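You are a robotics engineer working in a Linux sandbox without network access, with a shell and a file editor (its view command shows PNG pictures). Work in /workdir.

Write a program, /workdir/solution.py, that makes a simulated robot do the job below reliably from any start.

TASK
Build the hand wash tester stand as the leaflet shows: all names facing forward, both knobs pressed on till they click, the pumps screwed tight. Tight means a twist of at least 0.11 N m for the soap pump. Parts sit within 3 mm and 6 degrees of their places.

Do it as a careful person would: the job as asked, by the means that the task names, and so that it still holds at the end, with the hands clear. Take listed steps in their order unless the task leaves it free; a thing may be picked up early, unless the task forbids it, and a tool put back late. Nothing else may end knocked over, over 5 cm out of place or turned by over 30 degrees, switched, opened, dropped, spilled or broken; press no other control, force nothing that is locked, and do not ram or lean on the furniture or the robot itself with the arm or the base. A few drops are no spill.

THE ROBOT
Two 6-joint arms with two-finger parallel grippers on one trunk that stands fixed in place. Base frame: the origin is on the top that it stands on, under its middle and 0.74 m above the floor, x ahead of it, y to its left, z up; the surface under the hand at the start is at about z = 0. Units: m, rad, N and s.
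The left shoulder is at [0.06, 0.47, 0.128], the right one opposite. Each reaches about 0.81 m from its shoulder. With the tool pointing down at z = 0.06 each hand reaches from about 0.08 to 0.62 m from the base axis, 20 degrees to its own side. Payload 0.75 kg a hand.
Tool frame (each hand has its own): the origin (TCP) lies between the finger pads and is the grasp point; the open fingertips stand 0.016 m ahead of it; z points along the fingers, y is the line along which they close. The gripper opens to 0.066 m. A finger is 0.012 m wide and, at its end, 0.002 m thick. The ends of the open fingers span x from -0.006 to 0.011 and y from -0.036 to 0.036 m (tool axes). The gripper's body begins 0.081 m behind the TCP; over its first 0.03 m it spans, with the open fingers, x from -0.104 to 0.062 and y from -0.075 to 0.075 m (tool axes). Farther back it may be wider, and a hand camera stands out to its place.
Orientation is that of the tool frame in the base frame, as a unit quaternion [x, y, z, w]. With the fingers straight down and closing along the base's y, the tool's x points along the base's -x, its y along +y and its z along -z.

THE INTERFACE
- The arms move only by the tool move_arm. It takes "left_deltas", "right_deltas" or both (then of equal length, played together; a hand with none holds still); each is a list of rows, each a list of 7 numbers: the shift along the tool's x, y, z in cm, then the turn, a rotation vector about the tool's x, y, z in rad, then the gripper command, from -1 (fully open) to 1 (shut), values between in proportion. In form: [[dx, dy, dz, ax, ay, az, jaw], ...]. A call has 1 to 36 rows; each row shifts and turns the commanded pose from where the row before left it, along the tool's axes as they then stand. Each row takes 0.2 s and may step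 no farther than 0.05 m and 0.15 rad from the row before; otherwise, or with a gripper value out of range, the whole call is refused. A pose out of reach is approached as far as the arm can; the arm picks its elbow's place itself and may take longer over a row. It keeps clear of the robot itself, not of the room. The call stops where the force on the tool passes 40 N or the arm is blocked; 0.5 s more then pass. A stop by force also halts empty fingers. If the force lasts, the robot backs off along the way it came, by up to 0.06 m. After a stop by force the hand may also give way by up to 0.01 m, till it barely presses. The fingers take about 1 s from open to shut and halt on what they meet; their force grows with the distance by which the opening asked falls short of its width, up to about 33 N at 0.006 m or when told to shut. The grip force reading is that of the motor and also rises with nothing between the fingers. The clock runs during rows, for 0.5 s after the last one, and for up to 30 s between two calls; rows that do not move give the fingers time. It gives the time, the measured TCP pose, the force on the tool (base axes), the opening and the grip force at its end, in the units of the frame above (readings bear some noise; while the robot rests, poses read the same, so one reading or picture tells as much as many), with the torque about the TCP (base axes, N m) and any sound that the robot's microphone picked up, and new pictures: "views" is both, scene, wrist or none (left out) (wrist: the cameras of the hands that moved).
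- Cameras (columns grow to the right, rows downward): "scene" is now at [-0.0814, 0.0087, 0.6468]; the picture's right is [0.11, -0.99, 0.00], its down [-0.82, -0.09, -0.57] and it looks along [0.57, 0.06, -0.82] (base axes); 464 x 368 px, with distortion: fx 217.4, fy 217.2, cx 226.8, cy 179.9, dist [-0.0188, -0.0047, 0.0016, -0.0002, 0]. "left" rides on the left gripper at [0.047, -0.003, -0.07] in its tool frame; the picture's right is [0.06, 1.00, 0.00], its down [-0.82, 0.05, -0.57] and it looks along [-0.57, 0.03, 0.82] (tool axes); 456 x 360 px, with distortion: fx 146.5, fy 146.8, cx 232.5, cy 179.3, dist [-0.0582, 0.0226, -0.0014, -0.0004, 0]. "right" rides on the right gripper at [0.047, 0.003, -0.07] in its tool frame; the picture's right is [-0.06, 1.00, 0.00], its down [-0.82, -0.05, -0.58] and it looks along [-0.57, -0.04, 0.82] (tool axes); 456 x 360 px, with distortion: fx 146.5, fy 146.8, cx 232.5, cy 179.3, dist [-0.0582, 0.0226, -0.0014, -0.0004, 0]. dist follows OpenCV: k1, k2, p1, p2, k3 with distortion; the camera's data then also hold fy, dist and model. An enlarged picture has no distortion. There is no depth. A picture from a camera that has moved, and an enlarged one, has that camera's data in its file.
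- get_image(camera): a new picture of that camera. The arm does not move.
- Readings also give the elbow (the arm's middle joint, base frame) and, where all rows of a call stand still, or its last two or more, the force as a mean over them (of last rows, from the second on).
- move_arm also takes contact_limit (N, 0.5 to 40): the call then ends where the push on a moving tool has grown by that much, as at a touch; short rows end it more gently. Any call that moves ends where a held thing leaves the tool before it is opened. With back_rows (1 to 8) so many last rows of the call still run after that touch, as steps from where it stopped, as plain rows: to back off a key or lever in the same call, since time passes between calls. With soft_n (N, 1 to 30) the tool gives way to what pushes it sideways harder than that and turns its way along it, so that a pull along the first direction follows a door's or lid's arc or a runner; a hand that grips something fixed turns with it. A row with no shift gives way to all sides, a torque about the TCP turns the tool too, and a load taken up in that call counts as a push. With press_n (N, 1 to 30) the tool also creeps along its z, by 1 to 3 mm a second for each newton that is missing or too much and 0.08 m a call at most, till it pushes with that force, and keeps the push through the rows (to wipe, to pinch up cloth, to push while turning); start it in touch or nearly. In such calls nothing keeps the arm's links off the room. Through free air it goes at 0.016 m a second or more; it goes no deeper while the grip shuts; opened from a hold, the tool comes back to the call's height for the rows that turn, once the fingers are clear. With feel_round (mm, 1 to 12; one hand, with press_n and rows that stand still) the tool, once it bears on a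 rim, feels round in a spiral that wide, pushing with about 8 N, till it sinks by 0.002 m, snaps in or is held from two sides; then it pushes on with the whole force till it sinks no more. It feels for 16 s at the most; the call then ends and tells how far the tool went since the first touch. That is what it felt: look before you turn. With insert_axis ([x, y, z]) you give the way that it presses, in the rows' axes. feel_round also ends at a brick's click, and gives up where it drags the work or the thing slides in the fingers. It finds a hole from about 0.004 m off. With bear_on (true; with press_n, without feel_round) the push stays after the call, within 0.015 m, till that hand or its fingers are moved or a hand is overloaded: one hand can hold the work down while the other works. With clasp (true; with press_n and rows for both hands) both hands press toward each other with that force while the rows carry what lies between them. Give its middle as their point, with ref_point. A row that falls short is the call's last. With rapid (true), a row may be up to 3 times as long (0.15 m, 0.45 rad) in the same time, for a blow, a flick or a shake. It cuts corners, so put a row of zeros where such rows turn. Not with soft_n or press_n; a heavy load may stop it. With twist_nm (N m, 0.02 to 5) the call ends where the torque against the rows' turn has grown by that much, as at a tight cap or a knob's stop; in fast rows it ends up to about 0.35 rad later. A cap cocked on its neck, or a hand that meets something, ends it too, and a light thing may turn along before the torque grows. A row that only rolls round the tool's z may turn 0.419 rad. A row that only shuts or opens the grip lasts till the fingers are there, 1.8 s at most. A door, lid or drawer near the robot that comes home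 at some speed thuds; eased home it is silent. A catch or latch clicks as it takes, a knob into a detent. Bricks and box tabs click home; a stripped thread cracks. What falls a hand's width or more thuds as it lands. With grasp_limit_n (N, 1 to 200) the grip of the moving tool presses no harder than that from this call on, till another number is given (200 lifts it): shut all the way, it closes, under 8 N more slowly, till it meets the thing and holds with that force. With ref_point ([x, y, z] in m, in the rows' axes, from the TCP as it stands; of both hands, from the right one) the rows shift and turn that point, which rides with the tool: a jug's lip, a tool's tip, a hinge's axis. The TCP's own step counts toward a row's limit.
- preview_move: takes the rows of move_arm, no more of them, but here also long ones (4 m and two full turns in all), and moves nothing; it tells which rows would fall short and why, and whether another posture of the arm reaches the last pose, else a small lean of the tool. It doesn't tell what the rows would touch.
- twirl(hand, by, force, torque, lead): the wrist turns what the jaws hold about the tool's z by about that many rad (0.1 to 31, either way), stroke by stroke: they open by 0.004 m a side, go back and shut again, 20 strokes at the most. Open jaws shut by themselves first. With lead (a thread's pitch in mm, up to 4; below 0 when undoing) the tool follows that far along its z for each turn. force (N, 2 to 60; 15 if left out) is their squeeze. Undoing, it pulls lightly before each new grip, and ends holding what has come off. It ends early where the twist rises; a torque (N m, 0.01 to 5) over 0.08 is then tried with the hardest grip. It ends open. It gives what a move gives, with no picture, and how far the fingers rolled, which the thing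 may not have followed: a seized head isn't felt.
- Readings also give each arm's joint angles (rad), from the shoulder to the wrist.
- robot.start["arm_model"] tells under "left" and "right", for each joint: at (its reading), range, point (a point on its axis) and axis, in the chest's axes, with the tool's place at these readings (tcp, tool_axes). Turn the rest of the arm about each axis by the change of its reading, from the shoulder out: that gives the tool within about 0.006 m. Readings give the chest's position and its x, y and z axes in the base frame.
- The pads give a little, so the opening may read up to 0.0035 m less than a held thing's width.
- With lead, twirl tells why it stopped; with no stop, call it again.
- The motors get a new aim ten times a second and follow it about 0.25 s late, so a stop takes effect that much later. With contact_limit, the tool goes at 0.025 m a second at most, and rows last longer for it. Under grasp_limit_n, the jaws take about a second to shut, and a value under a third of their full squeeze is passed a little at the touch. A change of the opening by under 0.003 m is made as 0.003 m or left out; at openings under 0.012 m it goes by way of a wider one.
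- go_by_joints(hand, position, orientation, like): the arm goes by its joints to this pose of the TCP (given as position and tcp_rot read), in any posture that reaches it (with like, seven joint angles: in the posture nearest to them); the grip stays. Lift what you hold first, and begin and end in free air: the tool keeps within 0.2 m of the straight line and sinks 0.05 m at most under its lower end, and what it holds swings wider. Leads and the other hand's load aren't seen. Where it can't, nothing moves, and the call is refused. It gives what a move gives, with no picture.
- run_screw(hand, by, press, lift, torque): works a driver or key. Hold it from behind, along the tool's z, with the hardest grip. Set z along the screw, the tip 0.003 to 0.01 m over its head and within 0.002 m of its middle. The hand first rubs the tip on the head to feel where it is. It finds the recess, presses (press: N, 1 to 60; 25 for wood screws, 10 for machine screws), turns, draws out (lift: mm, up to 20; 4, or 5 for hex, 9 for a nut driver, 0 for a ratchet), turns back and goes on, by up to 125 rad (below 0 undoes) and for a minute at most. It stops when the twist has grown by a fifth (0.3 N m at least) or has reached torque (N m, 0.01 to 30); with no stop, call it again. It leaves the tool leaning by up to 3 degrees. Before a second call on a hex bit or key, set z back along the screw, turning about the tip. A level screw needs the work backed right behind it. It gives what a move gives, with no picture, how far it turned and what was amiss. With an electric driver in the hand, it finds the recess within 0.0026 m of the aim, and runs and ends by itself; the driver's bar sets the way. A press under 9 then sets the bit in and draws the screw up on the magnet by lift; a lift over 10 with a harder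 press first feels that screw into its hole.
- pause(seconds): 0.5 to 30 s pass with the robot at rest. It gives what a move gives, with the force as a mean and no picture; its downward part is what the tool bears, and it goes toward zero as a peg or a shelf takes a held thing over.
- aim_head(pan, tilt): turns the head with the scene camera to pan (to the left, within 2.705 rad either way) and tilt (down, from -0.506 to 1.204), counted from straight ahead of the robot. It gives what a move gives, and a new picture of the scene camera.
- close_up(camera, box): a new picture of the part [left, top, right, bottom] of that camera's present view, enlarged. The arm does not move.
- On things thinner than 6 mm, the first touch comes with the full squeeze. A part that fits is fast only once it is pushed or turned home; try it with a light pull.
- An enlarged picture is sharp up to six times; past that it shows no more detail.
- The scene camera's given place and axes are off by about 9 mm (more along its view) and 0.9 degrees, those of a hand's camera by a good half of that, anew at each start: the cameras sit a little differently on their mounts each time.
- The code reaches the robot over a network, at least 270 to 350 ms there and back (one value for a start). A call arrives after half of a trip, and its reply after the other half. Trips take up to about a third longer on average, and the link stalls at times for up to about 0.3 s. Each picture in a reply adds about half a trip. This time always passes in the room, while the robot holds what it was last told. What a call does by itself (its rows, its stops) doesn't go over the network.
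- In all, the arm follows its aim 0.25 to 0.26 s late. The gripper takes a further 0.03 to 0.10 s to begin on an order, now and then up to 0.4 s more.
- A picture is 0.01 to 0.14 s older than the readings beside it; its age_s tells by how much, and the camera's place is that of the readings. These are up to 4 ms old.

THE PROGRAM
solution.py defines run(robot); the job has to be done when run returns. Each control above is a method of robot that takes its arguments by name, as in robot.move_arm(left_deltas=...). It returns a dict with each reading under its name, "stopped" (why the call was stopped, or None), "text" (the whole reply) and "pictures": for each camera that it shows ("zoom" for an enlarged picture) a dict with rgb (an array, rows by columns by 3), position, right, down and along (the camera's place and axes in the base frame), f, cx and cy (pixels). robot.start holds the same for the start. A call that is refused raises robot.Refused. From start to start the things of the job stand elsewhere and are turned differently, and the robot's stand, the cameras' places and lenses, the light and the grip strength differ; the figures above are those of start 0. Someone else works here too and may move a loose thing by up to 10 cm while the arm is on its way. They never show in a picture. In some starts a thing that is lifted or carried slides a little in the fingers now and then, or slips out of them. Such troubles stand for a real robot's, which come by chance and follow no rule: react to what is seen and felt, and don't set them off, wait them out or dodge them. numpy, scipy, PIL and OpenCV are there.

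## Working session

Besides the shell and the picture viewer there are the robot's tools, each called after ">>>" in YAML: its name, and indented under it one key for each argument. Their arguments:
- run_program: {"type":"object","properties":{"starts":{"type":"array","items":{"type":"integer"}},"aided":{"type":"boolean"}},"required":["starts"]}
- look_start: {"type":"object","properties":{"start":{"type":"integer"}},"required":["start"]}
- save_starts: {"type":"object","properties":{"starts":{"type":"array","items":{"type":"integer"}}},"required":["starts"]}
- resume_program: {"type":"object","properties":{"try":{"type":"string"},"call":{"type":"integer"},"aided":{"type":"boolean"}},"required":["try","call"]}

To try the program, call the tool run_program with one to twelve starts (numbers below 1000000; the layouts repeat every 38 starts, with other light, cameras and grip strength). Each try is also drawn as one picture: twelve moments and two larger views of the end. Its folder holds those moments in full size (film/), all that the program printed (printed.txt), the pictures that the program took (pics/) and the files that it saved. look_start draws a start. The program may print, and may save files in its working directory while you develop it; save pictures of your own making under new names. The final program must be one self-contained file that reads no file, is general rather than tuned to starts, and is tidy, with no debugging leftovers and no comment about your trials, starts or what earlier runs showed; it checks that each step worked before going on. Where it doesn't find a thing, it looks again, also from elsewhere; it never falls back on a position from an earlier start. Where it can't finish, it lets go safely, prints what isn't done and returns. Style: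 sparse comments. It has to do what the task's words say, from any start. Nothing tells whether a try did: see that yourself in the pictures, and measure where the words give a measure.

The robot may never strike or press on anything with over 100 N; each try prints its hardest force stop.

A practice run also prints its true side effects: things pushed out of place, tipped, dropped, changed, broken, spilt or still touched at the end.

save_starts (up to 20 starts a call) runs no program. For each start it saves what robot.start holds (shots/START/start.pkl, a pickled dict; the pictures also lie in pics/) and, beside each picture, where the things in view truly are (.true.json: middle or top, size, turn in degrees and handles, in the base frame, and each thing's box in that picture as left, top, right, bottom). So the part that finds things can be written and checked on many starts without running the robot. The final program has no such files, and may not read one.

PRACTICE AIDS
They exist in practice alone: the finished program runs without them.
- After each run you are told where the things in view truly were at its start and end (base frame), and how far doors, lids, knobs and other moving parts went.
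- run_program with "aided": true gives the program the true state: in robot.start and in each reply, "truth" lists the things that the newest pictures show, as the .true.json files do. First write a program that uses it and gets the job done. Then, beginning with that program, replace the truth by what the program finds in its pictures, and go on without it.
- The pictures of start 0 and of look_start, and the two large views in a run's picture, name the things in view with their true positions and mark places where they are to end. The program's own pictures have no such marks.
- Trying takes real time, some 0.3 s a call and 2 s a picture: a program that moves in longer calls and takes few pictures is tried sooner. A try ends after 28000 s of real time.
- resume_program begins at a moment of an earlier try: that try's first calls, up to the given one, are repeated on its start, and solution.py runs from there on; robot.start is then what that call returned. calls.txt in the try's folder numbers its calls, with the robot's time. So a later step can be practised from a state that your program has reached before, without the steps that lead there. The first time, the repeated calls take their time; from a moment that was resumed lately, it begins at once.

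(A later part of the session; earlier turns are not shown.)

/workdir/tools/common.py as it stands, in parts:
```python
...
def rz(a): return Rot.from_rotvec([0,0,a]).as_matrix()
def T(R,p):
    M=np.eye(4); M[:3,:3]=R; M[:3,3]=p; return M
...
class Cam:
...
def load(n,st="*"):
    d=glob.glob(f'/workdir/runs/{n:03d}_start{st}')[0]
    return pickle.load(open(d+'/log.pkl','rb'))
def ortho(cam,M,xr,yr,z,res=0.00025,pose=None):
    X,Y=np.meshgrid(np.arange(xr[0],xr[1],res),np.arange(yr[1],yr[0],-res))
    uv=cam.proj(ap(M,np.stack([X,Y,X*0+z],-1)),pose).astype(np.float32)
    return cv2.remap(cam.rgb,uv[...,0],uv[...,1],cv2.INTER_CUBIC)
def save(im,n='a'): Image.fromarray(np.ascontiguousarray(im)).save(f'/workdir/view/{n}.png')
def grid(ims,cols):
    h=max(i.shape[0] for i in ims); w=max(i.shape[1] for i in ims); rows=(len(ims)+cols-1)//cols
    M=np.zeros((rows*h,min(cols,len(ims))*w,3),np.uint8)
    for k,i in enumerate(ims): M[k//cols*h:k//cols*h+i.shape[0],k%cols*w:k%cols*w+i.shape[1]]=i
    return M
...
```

>>> run_program:
  starts: [1,4,7]
  aided: true

```text
start 1: the program ran to its end; ended at 259 s after 159 calls; force stops 0; side effects: none; picture: runs/005_start1/film.png
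truly, at the start (base frame, m): tester base middle [0.317, 0.016, 0.048], turned -87.0 degrees; pink tester bottle middle [0.466, 0.414, 0.047], turned -84.0 degrees; pink scent tile middle [0.052, 0.13, 0.015], turned 67.0 degrees; yellow tester bottle middle [0.203, 0.33, 0.047], turned -114.0 degrees; yellow scent tile middle [0.224, 0.246, 0.015], turned 79.0 degrees; green tester bottle middle [0.545, 0.322, 0.047], turned -157.0 degrees; green scent tile middle [0.087, 0.064, 0.015], turned -34.0 degrees; purple tester bottle middle [0.289, 0.235, 0.047], turned 165.0 degrees; purple scent tile middle [0.27, 0.401, 0.015], turned 68.0 degrees; locking bar middle [0.424, 0.015, 0.015], turned -88.0 degrees; soap pump middle [0.118, -0.04, 0.019], turned 124.0 degrees; soap pump middle [0.215, -0.311, 0.019], turned 134.0 degrees; soap pump middle [0.305, -0.273, 0.019], turned -57.0 degrees; soap pump middle [0.501, -0.339, 0.019], turned -29.0 degrees; locking knob middle [0.301, -0.37, 0.009], turned -61.0 degrees; locking knob middle [0.218, 0.012, 0.009], turned 152.0 degrees
truly, at the end (base frame, m): tester base middle [0.317, 0.016, 0.048], turned -87.0 degrees; pink tester bottle middle [0.466, 0.414, 0.047], turned -84.0 degrees; pink scent tile middle [0.052, 0.13, 0.015], turned 67.0 degrees; yellow tester bottle middle [0.203, 0.33, 0.047], turned -114.0 degrees; yellow scent tile middle [0.224, 0.246, 0.015], turned 79.0 degrees; green tester bottle middle [0.545, 0.322, 0.047], turned -157.0 degrees; green scent tile middle [0.087, 0.064, 0.015], turned -34.0 degrees; purple tester bottle middle [0.289, 0.235, 0.047], turned 165.0 degrees; purple scent tile middle [0.27, 0.401, 0.015], turned 68.0 degrees; locking bar middle [0.424, 0.015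, 0.015], turned -88.0 degrees; soap pump middle [0.118, -0.04, 0.019], turned 124.0 degrees; soap pump middle [0.215, -0.311, 0.019], turned 134.0 degrees; soap pump middle [0.305, -0.273, 0.019], turned -57.0 degrees; soap pump middle [0.501, -0.339, 0.019], turned -29.0 degrees; locking knob middle [0.301, -0.37, 0.009], turned -61.0 degrees; locking knob middle [0.218, 0.012, 0.009], turned 152.0 degrees
[ 0.96022908  0.04628687  2.2005761   2.31345888  0.6941973  -0.05507643]
[0.96022908 0.04628687 2.2005761  2.31345888 0.6941973  1.5157199 ]
153.65649962425232

start 4: the program ran to its end; ended at 259 s after 159 calls; force stops 0; side effects: none; picture: runs/005_start4/film.png
truly, at the start (base frame, m): tester base middle [0.319, 0.011, 0.048], turned -86.0 degrees; pink tester bottle middle [0.506, 0.274, 0.047], turned -123.0 degrees; pink scent tile middle [0.277, 0.234, 0.015], turned -164.0 degrees; yellow tester bottle middle [0.583, 0.388, 0.047], turned 126.0 degrees; yellow scent tile middle [0.134, 0.235, 0.015], turned -175.0 degrees; green tester bottle middle [0.358, 0.386, 0.047], turned -39.0 degrees; green scent tile middle [0.131, 0.134, 0.015], turned -101.0 degrees; purple tester bottle middle [0.395, 0.225, 0.047], turned -23.0 degrees; purple scent tile middle [0.115, 0.024, 0.015], turned 142.0 degrees; locking bar middle [0.447, -0.029, 0.015], turned -86.0 degrees; soap pump middle [0.453, -0.367, 0.019], turned 77.0 degrees; soap pump middle [0.217, -0.097, 0.019], turned -55.0 degrees; soap pump middle [0.229, -0.252, 0.019], turned -143.0 degrees; soap pump middle [0.385, -0.38, 0.019], turned -143.0 degrees; locking knob middle [0.202, 0.046, 0.009], turned 50.0 degrees; locking knob middle [0.189, -0.194, 0.009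], turned 79.0 degrees
truly, at the end (base frame, m): tester base middle [0.319, 0.011, 0.048], turned -86.0 degrees; pink tester bottle middle [0.506, 0.274, 0.047], turned -123.0 degrees; pink scent tile middle [0.277, 0.234, 0.015], turned -164.0 degrees; yellow tester bottle middle [0.583, 0.388, 0.047], turned 126.0 degrees; yellow scent tile middle [0.134, 0.235, 0.015], turned -175.0 degrees; green tester bottle middle [0.358, 0.386, 0.047], turned -39.0 degrees; green scent tile middle [0.131, 0.134, 0.015], turned -101.0 degrees; purple tester bottle middle [0.395, 0.225, 0.047], turned -23.0 degrees; purple scent tile middle [0.115, 0.024, 0.015], turned 142.0 degrees; locking bar middle [0.447, -0.029, 0.015], turned -86.0 degrees; soap pump middle [0.453, -0.367, 0.019], turned 77.0 degrees; soap pump middle [0.217, -0.097, 0.019], turned -55.0 degrees; soap pump middle [0.229, -0.252, 0.019], turned -143.0 degrees; soap pump middle [0.385, -0.38, 0.019], turned -143.0 degrees; locking knob middle [0.202, 0.046, 0.009], turned 50.0 degrees; locking knob middle [0.189, -0.194, 0.009], turned 79.0 degrees
[ 0.9601757   0.04634314  2.20057673  2.31339174  0.69447034 -0.05494665]
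[0.9601757  0.04634314 2.20057673 2.31339174 0.69447034 1.51584968]
154.25853562355042

start 7: the program ran to its end; ended at 256 s after 159 calls; force stops 0; side effects: none; picture: runs/005_start7/film.png
truly, at the start (base frame, m): tester base middle [0.31, 0.041, 0.048], turned -93.0 degrees; pink tester bottle middle [0.09, 0.251, 0.047], turned -42.0 degrees; pink scent tile middle [0.223, 0.404, 0.015], turned -110.0 degrees; yellow tester bottle middle [0.343, 0.274, 0.047], turned -128.0 degrees; yellow scent tile middle [0.302, 0.426, 0.015], turned 25.0 degrees; green tester bottle middle [0.596, 0.323, 0.047], turned 80.0 degrees; green scent tile middle [0.477, 0.306, 0.015], turned 16.0 degrees; purple tester bottle middle [0.438, 0.219, 0.047], turned 78.0 degrees; purple scent tile middle [0.145, 0.091, 0.015], turned -53.0 degrees; locking bar middle [0.435, -0.01, 0.015], turned -88.0 degrees; soap pump middle [0.278, -0.421, 0.019], turned 51.0 degrees; soap pump middle [0.317, -0.195, 0.014], turned 112.0 degrees; soap pump middle [0.145, -0.254, 0.019], turned -60.0 degrees; soap pump middle [0.464, -0.371, 0.019], turned 73.0 degrees; locking knob middle [0.617, -0.249, 0.009], turned -77.0 degrees; locking knob middle [0.153, -0.086, 0.009], turned -17.0 degrees
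truly, at the end (base frame, m): tester base middle [0.31, 0.041, 0.048], turned -93.0 degrees; pink tester bottle middle [0.09, 0.251, 0.047], turned -42.0 degrees; pink scent tile middle [0.223, 0.404, 0.015], turned -110.0 degrees; yellow tester bottle middle [0.343, 0.274, 0.047], turned -128.0 degrees; yellow scent tile middle [0.302, 0.426, 0.015], turned 25.0 degrees; green tester bottle middle [0.596, 0.323, 0.047], turned 80.0 degrees; green scent tile middle [0.477, 0.306, 0.015], turned 16.0 degrees; purple tester bottle middle [0.438, 0.219, 0.047], turned 78.0 degrees; purple scent tile middle [0.145, 0.091, 0.015], turned -53.0 degrees; locking bar middle [0.435, -0.01, 0.015], turned -88.0 degrees; soap pump middle [0.278, -0.421, 0.019], turned 51.0 degrees; soap pump middle [0.317, -0.195, 0.014], turned 112.0 degrees; soap pump middle [0.145, -0.254, 0.019], turned -60.0 degrees; soap pump middle [0.464, -0.371, 0.019], turned 73.0 degrees; locking knob middle [0.617, -0.249, 0.009], turned -77.0 degrees; locking knob middle [0.153, -0.086, 0.009], turned -17.0 degrees
[ 0.96019073  0.04634839  2.20059917  2.31354931  0.69449944 -0.05547781]
[0.96019073 0.04634839 2.20059917 2.31354931 0.69449944 1.51531852]
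150.9685754776001
```

```bash
cd /workdir; ls runs
```

```text
001_start0
003_start1
004_start1
005_start1
005_start4
005_start7
```

```bash
cd /workdir; sed -i 's|def load(n):|def load(n,st="*"):|; s|{n:03d}_\*|{n:03d}_start{st}|' tools/common.py; cat >> tools/common.py <<'EOF'
def pics(L,tag):
    out=[]
    for n,k,r in L:
        if k.get('tag')==tag:
            c=Cam(list(r['pictures'].values())[0]); c.k=k; c.truth=r.get('truth'); out.append(c)
    return out
EOF
python3 - <<'EOF'
import sys; sys.path.insert(0,'tools')
from common import *
L=load(5,1)
gam=lambda im:(255*(im/255.)**0.5).astype(np.uint8)
up=lambda im,s=2:cv2.resize(im,None,fx=s,fy=s,interpolation=cv2.INTER_CUBIC)
ims=[]
for c,R in zip(pics(L,'gripper'),(np.array([[0,0,1],[0,1,0],[-1,0,0.]]).T,np.array([[0,0,1],[1,0,0],[0,1,0.]]).T)):
    r=c.k['last']; M=T(Rot.from_quat(r['right_tcp_rot']).as_matrix(),r['right_position'])@T(R,[0,0,0])
    im=gam(ortho(c,M,(-0.22,0.06),(-0.12,0.12),0,0.0003))
    for z in np.arange(-0.2,0.06,0.02): im[::5,int((z+0.22)/0.0003)]=(255,0,0); cv2.putText(im,'%d'%round(z*1000),(int((z+0.22)/0.0003),12),0,0.4,(255,0,0))
    for y in np.arange(-0.1,0.11,0.02): im[int((0.12-y)/0.0003),::5]=(255,0,0); cv2.putText(im,'%d'%round(y*1000),(0,int((0.12-y)/0.0003)),0,0.4,(255,0,0))
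    ims.append(im)
save(grid(ims,2))
save(grid([gam(c.rgb) for st in (1,4) for c in pics(load(5,st),'fingers')[:3]],3),'b')
EOF
```

```text
(no output)
```

View /workdir/view/a.png

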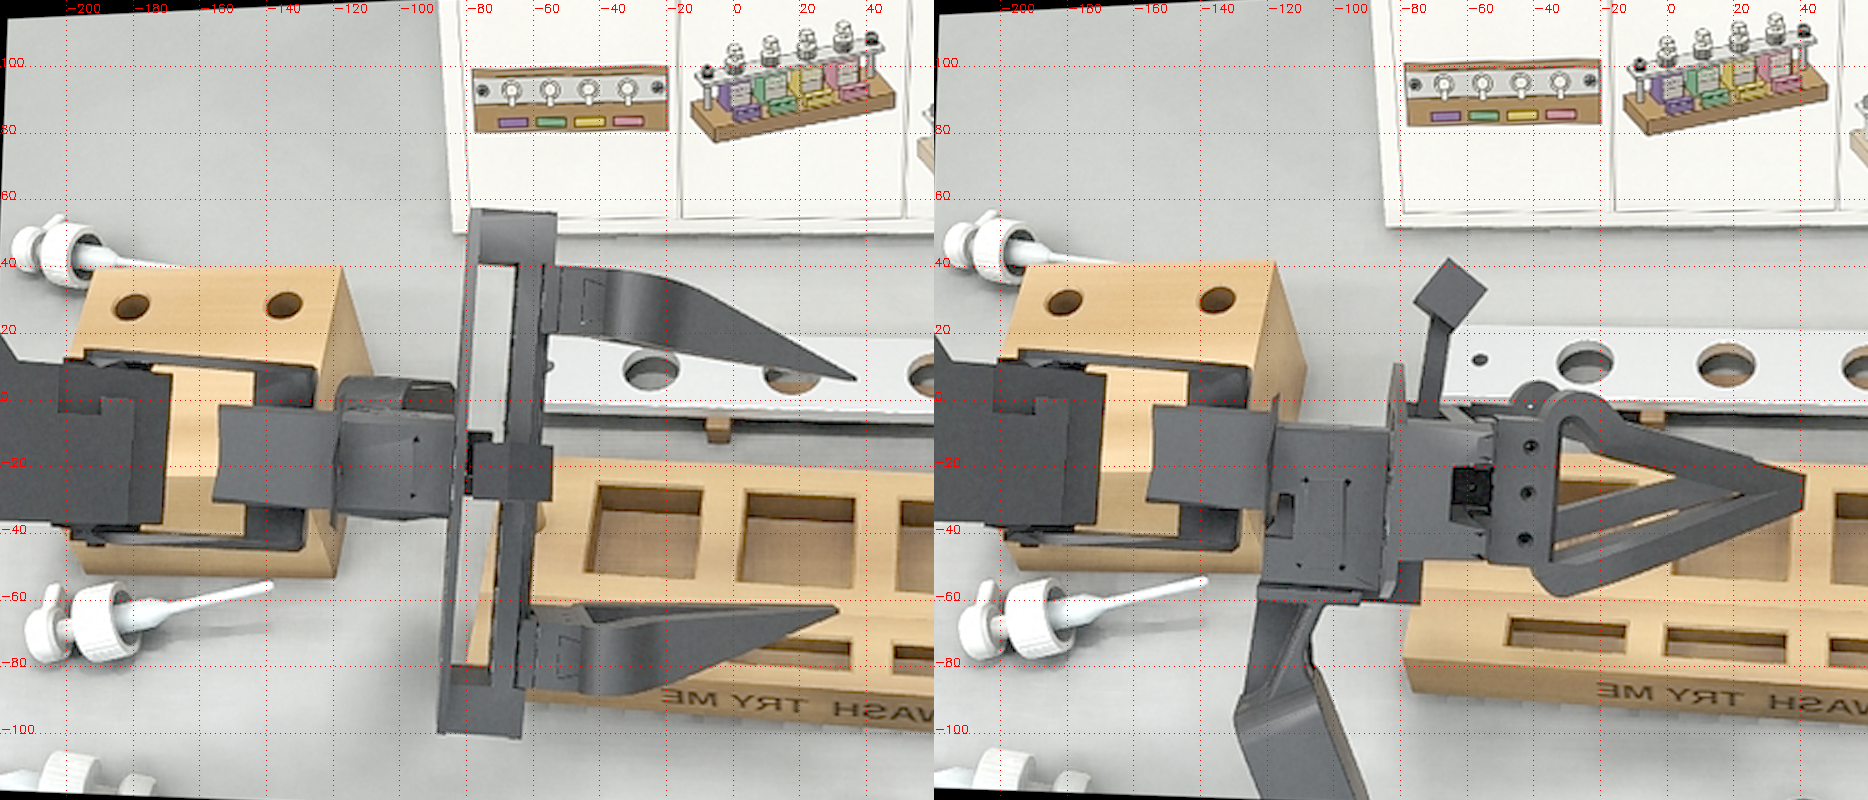

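View /workdir/view/b.png

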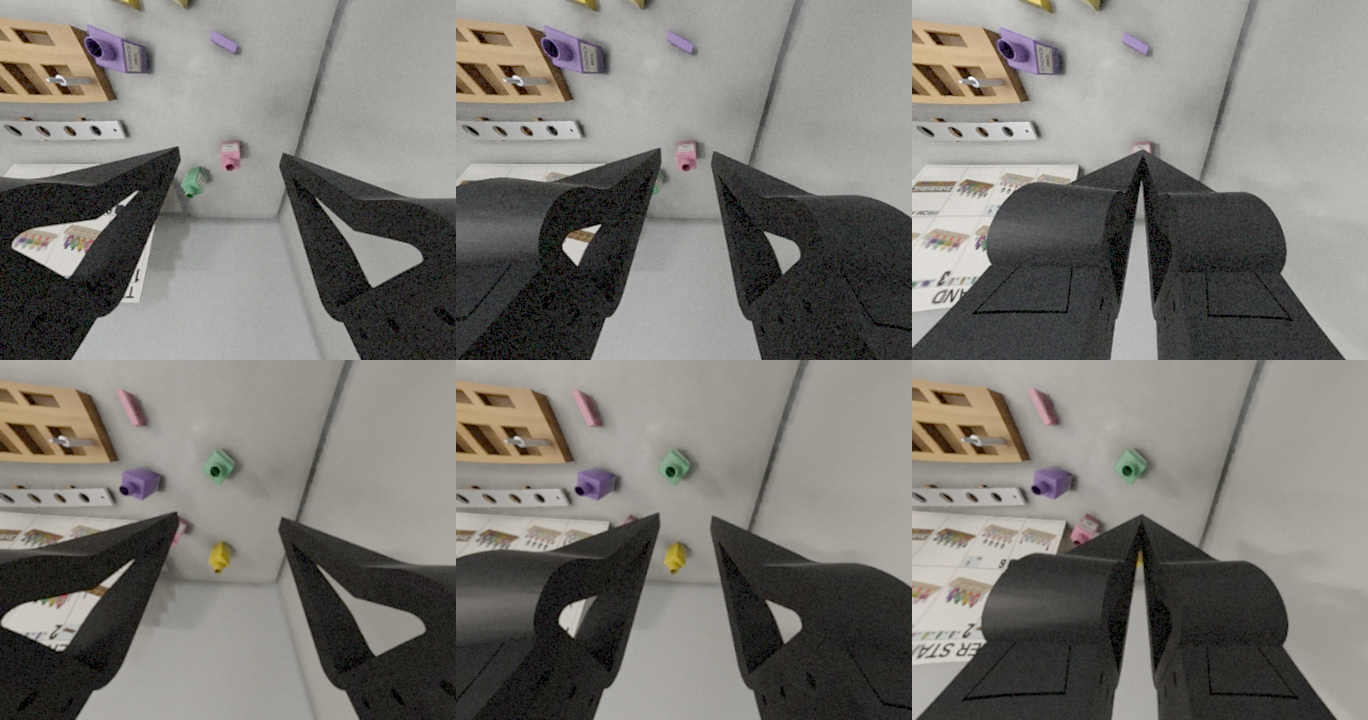

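```bash
cd /workdir
cat >> tools/common.py <<'EOF'
def ruled(im,xr,yr,res,step=0.02):
    im=im.copy()
    for x in np.arange(np.ceil(xr[0]/step)*step,xr[1]-1e-9,step):
        u=int(round((x-xr[0])/res)); im[::6,min(u,im.shape[1]-1)]=(255,0,0); cv2.putText(im,'%d'%round(x*1000),(u,12),0,0.4,(255,255,0))
    for y in np.arange(np.ceil(yr[0]/step+1e-6)*step,yr[1],step):
        v=int(round((yr[1]-y)/res)); im[min(v,im.shape[0]-1),::6]=(255,0,0); cv2.putText(im,'%d'%round(y*1000),(0,v),0,0.4,(255,255,0))
    return im
def tpose(truth,name,i=0):
    t=[t for t in truth if t['name']==name][i]
    return T(rz(np.radians(t['yaw'])),[*t['centre'][:2],t['foot_top_z'][0]])
gam=lambda im:(255*(im/255.)**0.6).astype(np.uint8)
up=lambda im,s=2:cv2.resize(im,None,fx=s,fy=s,interpolation=cv2.INTER_CUBIC)
EOF
python3 - <<'EOF'
import sys; sys.path.insert(0,'tools')
from common import *
L=load(5,4); tr=L[0][2]['truth']
xr=(-0.18,0.18); yr=(-0.075,0.075); res=0.0002
a=ruled(ortho(pics(L,'base')[0],tpose(tr,'tester base'),xr,yr,0.022,res),xr,yr,res)
yr=(-0.05,0.05)
b=ruled(ortho(pics(L,'bar')[0],tpose(tr,'locking bar'),xr,yr,0.007,res),xr,yr,res)
save(gam(np.vstack([a,b])))
EOF
```

```text
(no output)
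```

View /workdir/view/a.png

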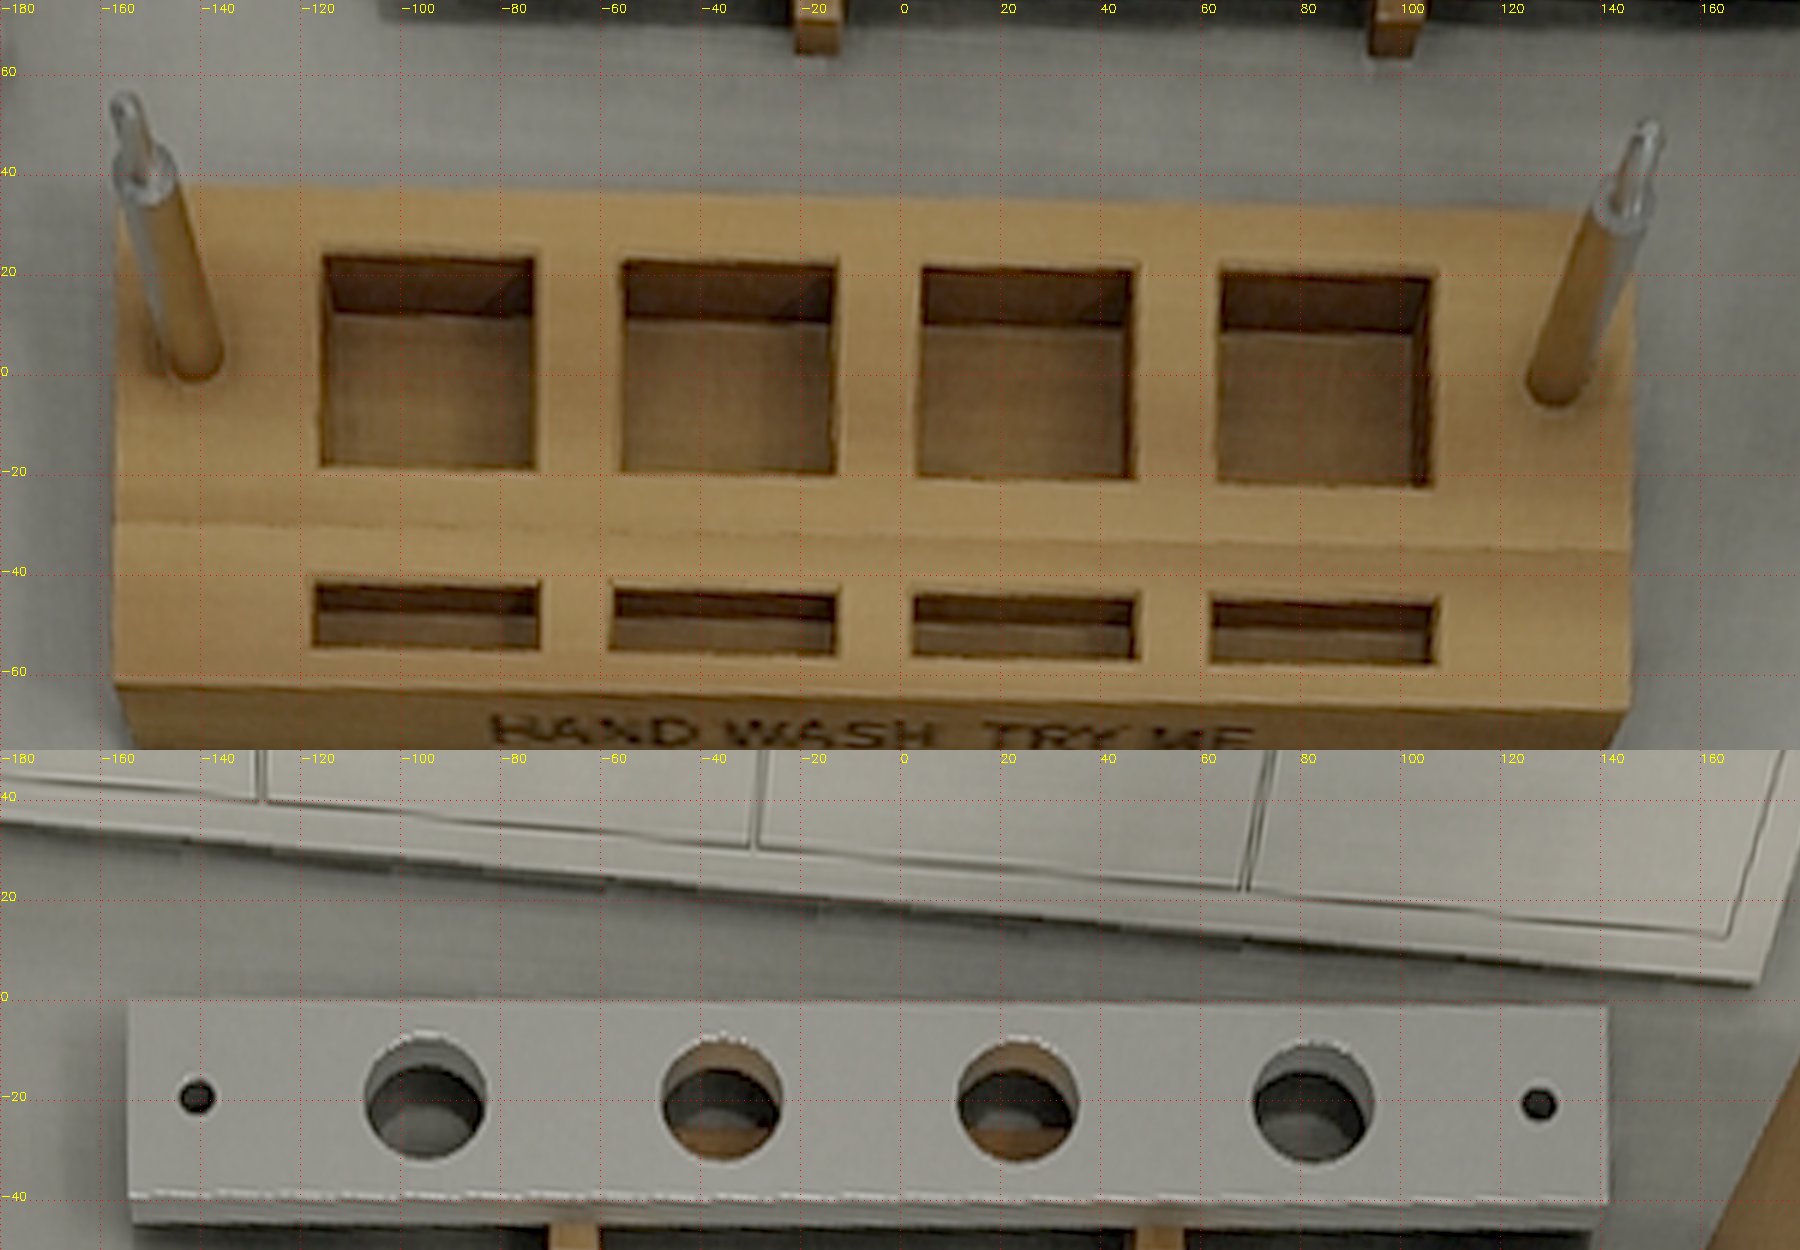

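```bash
cd /workdir
cat > src/00_head.py <<'EOF'
"""Builds the hand wash tester stand: bottles, tiles, bar, knobs, pumps."""
import itertools

import cv2
import numpy as np
from scipy import ndimage
from scipy.optimize import least_squares
from scipy.spatial import ConvexHull
from scipy.spatial.transform import Rotation

MM = 0.001
DEG = np.pi / 180
X, Y, Z = np.eye(3)
norm = np.linalg.norm
inv = np.linalg.inv


class Failed(Exception):
    """A step did not work out."""


# ---------------------------------------------------------------- geometry

def turn(rotvec):
    return Rotation.from_rotvec(rotvec).as_matrix()


def rotvec(R):
    return Rotation.from_matrix(R).as_rotvec()


def frame(R=np.eye(3), p=(0, 0, 0)):
    R, p = np.asarray(R), np.asarray(p, float)
    M = np.zeros(np.broadcast_shapes(R.shape[:-2], p.shape[:-1]) + (4, 4))
    M[..., :3, :3], M[..., :3, 3], M[..., 3, 3] = R, p, 1
    return M


def shift(p):
    return frame(p=p)


def spin(axis, angle):
    return frame(turn(np.multiply.outer(angle, axis)))


def carry(M, points):
    return np.asarray(points) @ np.swapaxes(M[..., :3, :3], -1, -2) + (
        M[..., None, :3, 3] if np.ndim(points) > 1 else M[..., :3, 3])


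def nudge(M, twist, pivot):
    """M shifted by twist[:3] and turned by twist[3:] about a point, in the outer axes."""
    R = turn(twist[..., 3:])
    return frame(R, twist[..., :3] + pivot - R @ pivot) @ M


def offset(A, B, pivot):
    """The twist that nudges A to B."""
    D = B @ inv(A)
    return np.concatenate([carry(D, pivot) - pivot, rotvec(D[..., :3, :3])], -1)


def unit(v):
    return v / np.maximum(norm(v, axis=-1, keepdims=True), 1e-12)


def wrap(angle):
    return (angle + np.pi) % (2 * np.pi) - np.pi


def heading(v):
    return np.arctan2(v[..., 1], v[..., 0])


def between(a, b):
    return np.arccos(np.clip(np.sum(unit(a) * unit(b), -1), -1, 1))


EOF
cat > src/10_shapes.py <<'EOF'
# ---------------------------------------------------------------- shapes of the parts

class Solid:
    """A convex body."""

    def __init__(self, corners):
        self.corners = np.asarray(corners, float)
        self.planes = np.unique(ConvexHull(self.corners).equations.round(6), axis=0)
        self.centre = self.corners.mean(0)
        self.radius = norm(self.corners - self.centre, axis=1).max()

    def gap(self, points):
        return (points @ self.planes[:, :3].T + self.planes[:, 3]).max(-1)

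    def hides(self, points, eye, grown=0.0):
        start = points @ self.planes[:, :3].T + self.planes[:, 3] - grown
        slope = (eye - points) @ self.planes[:, :3].T + 1e-12
        t = -start / slope
        return np.where(slope < 0, t, 0).max(1) < np.minimum(np.where(slope > 0, t, 1).min(1), 1)


def block(low, high):
    return Solid(list(itertools.product(*zip(low, high))))


class Shape:
    """Solids and sampled edges of a thing. Sizes are given in mm."""

    def __init__(self, step):
        self.step = step
        self.solids = []
        self.points, self.along, self.face_a, self.face_b = (np.zeros((0, 3)) for _ in range(4))
        self.radius, self.edge = np.zeros(0), np.zeros(0, int)

    def add(self, points, along, face_a, face_b, radius=0.0):
        n = len(points)
        self.points = np.vstack([self.points, points * MM])
        self.along = np.vstack([self.along, np.broadcast_to(along, (n, 3))])
        self.face_a = np.vstack([self.face_a, np.broadcast_to(face_a, (n, 3))])
        self.face_b = np.vstack([self.face_b, np.broadcast_to(face_b, (n, 3))])
        self.radius = np.append(self.radius, np.broadcast_to(radius * MM, n))
        self.edge = np.append(self.edge, np.full(n, self.edge.max(initial=-1) + 1))

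    def spread(self, length):
        n = max(3, round(length / self.step))
        return (np.arange(n) + 0.75) / (n + 0.5)

    def line(self, a, b, face_a, face_b, radius=0.0):
        self.add(a + np.outer(self.spread(norm(b - a)), b - a), unit(b - a), face_a, face_b, radius)

    def ring(self, centre, r, up, out=1, radius=0.0):
        n = max(12, round(2 * np.pi * r / self.step))
        radial = turn(np.outer(np.arange(n) * 2 * np.pi / n, Z))[:, :, 0]
        self.add(centre + radial * (r - radius) - up * radius * Z, np.cross(Z, radial), up * Z, out * radial, radius)

    def box(self, low, high, radius=0.0):
        low, high = np.array(low, float), np.array(high, float)
        self.solids.append(block(low * MM, high * MM))
        mid, half = (low + high) / 2, (high - low) / 2 - radius
        for t, a, b in ((X, Y, Z), (Y, Z, X), (Z, X, Y)):
            for i, j in itertools.product((-1, 1), repeat=2):
                corner = mid + (i * a + j * b) * half
                self.line(corner - t * half, corner + t * half, i * a, j * b, radius)
        return self

    def drum(self, r, z0, z1, r1=None, at=(0, 0), rims=(-1, 1), sides=True, radius=0.0):
        r1 = r if r1 is None else r1
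        radial = turn(np.outer(np.arange(12) * np.pi / 6, Z))[:, :, 0]
        foot, top = np.array([*at, z0], float), np.array([*at, z1], float)
        self.solids.append(Solid(np.vstack([foot + radial * r, top + radial * r1]) * MM))
        for up in rims:
            self.ring(top if up > 0 else foot, r1 if up > 0 else r, up, radius=radius)
        s = self.spread(z1 - z0)
        for side in (-1, 1) if sides else ():
            self.add(foot + np.outer(s, top - foot), side * Z, 0 * Z, 0 * Z, r + s * (r1 - r))
        return self

    def recess(self, centre, length, width):
        half = np.array([length, width, 0]) / 2
        for t, out in ((X, Y), (X, -Y), (Y, X), (Y, -X)):
            mid = centre + out * half
            self.line(mid - t * half, mid + t * half, Z, -out)

    def seen_from(self, eye):
        """Visible edge samples: indices, places, outward directions, and which lie on an outline."""
        sight = unit(eye - self.points)
        a, b = np.sum(sight * self.face_a, 1), np.sum(sight * self.face_b, 1)
        ridge = self.face_a + self.face_b
        flank = ~ridge.any(1)
        out = unit(np.cross(self.along, sight))
        out[np.sum(out * ridge, 1) < 0] *= -1
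        outline = np.where(flank, np.abs(np.sum(sight * self.along, 1)) < 0.97, (a > 0) != (b > 0))
        crease = (a > 0.25) & (b > 0.25)
        points = self.points + self.radius[:, None] * np.where(outline[:, None], out, unit(ridge))
        shown = outline | crease
        probe = points + 0.4 * MM * np.where(outline[:, None], out, sight)
        for solid in self.solids:
            shown &= ~solid.hides(probe + sight * MM, eye, -0.1 * MM)
        index = np.flatnonzero(shown)
        return index, points[index], out[index], outline[index]


COLOURS = ("pink", "yellow", "green", "purple")
POCKET_X = (-90, -30, 30, 90)
POST_X = (-136, 136)
ROW_Y, SLOT_Y = 16, -36
BASE_TOP, POCKET_FLOOR, SLOT_FLOOR, BAR_Z, PIN_TOP = 24, 4, 10, 80, 97


def base_shape():
    shape = Shape(5).box((-152, -50, 0), (152, 50, BASE_TOP))
    for x in POCKET_X:
        shape.recess(np.array([x, ROW_Y, BASE_TOP - 0.6]), 43.6, 43.6)
        shape.recess(np.array([x, SLOT_Y, BASE_TOP - 0.6]), 45.6, 13.6)
    for x in POST_X:
        shape.drum(6, BASE_TOP, BAR_Z, at=(x, ROW_Y), rims=(), sides=False)
        shape.drum(3, BAR_Z, PIN_TOP, at=(x, ROW_Y), rims=(), sides=False)
    return shape


EOF
cat > src/20_vision.py <<'EOF'
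# ---------------------------------------------------------------- fitting shapes to pictures

class View:
    """A picture with its lens, and the best known pose of its camera."""

    def __init__(self, picture):
        self.rgb = picture["rgb"].astype(np.float32)
        self.size = np.array(self.rgb.shape[1::-1])
        self.focal = np.array([picture["f"], picture.get("fy", picture["f"])])
        self.centre = np.array([picture["cx"], picture["cy"]]) - 0.5
        self.dist = np.array(picture.get("dist", np.zeros(5)), float)
        axes = np.array([picture["right"], picture["down"], picture["along"]]).T
        self.pose = self.given = frame(turn(rotvec(axes)), picture["position"])
        self.fingers = []
        self.maps = {}

    def pixels(self, local):
        depth = np.maximum(local[..., 2], 1e-3)
        x, y = np.clip(local[..., 0] / depth, -4, 4), np.clip(local[..., 1] / depth, -4, 4)
        if self.dist.any():
            k1, k2, p1, p2, _ = self.dist
            r = x * x + y * y
            k = 1 + r * (k1 + k2 * r)
            x, y = x * k + 2 * p1 * x * y + p2 * (r + 2 * x * x), y * k + p1 * (r + 2 * y * y) + 2 * p2 * x * y
        return np.stack([x, y], -1) * self.focal + self.centre

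    def project(self, points):
        return self.pixels(carry(inv(self.pose), points))

    def inside(self, uv, margin=2):
        return np.all((uv >= margin) & (uv <= self.size - 1 - margin), -1)


def sample(image, uv):
    uv = uv.astype(np.float32)
    return cv2.remap(image, uv[..., 0], uv[..., 1], cv2.INTER_LINEAR, borderMode=cv2.BORDER_REPLICATE)


EOF
python3 - <<'EOF'
import sys; sys.path.insert(0,'tools')
from common import *
import json
# colour statistics of parts over the saved starts: log chroma relative to the table
rows={}
for i in range(20):
    s=pickle.load(open(f'shots/{i}/start.pkl','rb'))
    for cam in ('scene','left','right'):
        im=cv2.GaussianBlur(s['pictures'][cam]['rgb'].astype(np.float32),(0,0),0.7)
        v=im.mean(2); m=(v>50)&(im.max(2)<245)
        w=np.median((im/ (v[...,None]+1e-3))[m],0)
        im=im/w
        if i<8: print(i,cam,w,np.median(v[m]))
        sat=1-im.min(2)/(im.max(2)+1e-3)
        for t in json.load(open(f'shots/{i}/pics/000_{cam}.true.json'))['things']:
            if 'box' not in t or t['name'].split()[-1] not in('bottle','tile','base'): continue
            l,u,r,b=t['box']; k=(sat[u:b,l:r]>0.3)&(v[u:b,l:r]>30)
            if k.sum()<40: continue
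            c=np.median(im[u:b,l:r][k],0); hsv=cv2.cvtColor(c[None,None].astype(np.float32)/255,cv2.COLOR_RGB2HSV)[0,0]
            rows.setdefault(t['name'].split()[0],[]).append(hsv)
for k,v in rows.items(): print(k,len(v),np.percentile(v,[5,25,50,75,95],axis=0).T)
EOF
```

```text
0 scene [0.9833 1.0239 0.9919] 108.488945
0 left [1.0249 1.0193 0.9525] 86.85861
0 right [0.9833 1.0317 0.9821] 101.85957
1 scene [0.9908 1.016  0.9939] 182.79036
1 left [1.0173 1.0137 0.9681] 110.21232
1 right [1.0006 1.0182 0.9797] 108.8531
2 scene [1.0156 1.0278 0.9552] 102.473145
2 left [1.0188 1.0279 0.954 ] 85.534966
2 right [1.037  1.0226 0.9389] 90.828964
3 scene [0.9435 1.019  1.0371] 107.996605
3 left [0.9874 1.0191 0.9935] 102.60592
3 right [0.9785 1.0135 1.0075] 115.33836
4 scene [1.0286 1.0321 0.9384] 100.02344
4 left [1.0516 1.0165 0.9298] 95.89502
4 right [1.0058 1.0333 0.9594] 97.73142
5 scene [1.0147 1.0112 0.9722] 127.89457
5 left [0.9778 1.0217 1.    ] 99.982635
5 right [0.9897 1.0237 0.9823] 118.710266
6 scene [0.9688 1.0225 1.008 ] 110.434296
6 left [0.988  1.0207 0.9894] 106.26543
6 right [0.9814 1.0138 1.003 ] 116.85297
7 scene [0.7693 1.0211 1.2095] 120.97234
7 left [0.927  1.002  1.0711] 108.55005
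7 right [0.9206 1.0133 1.0671] 105.83799
tester 44 [[30.3418 30.9483 31.391  31.9301 33.6831]
 [ 0.4829  0.5176  0.5405  0.56    0.5874]
 [ 0.3094  0.3854  0.4162  0.4645  0.5267]]
pink 64 [[336.8216 339.77   341.7036 342.9836 345.8993]
 [  0.3406   0.3766   0.4189   0.4526   0.5064]
 [  0.2483   0.3512   0.4134   0.4897   0.5845]]
yellow 75 [[44.971  47.8565 48.4618 49.3362 50.7945]
 [ 0.4938  0.6065  0.7345  0.7859  0.8554]
 [ 0.3366  0.3897  0.4395  0.5058  0.6361]]
green 78 [[136.1563 138.2325 140.748  142.5958 146.0262]
 [  0.3458   0.4095   0.445    0.4793   0.5275]
 [  0.2318   0.2906   0.3354   0.3838   0.5016]]
purple 69 [[259.9903 262.3247 262.9273 264.2499 266.2032]
 [  0.3525   0.4058   0.4799   0.5226   0.5563]
 [  0.2396   0.285    0.3598   0.4426   0.6362]]
```

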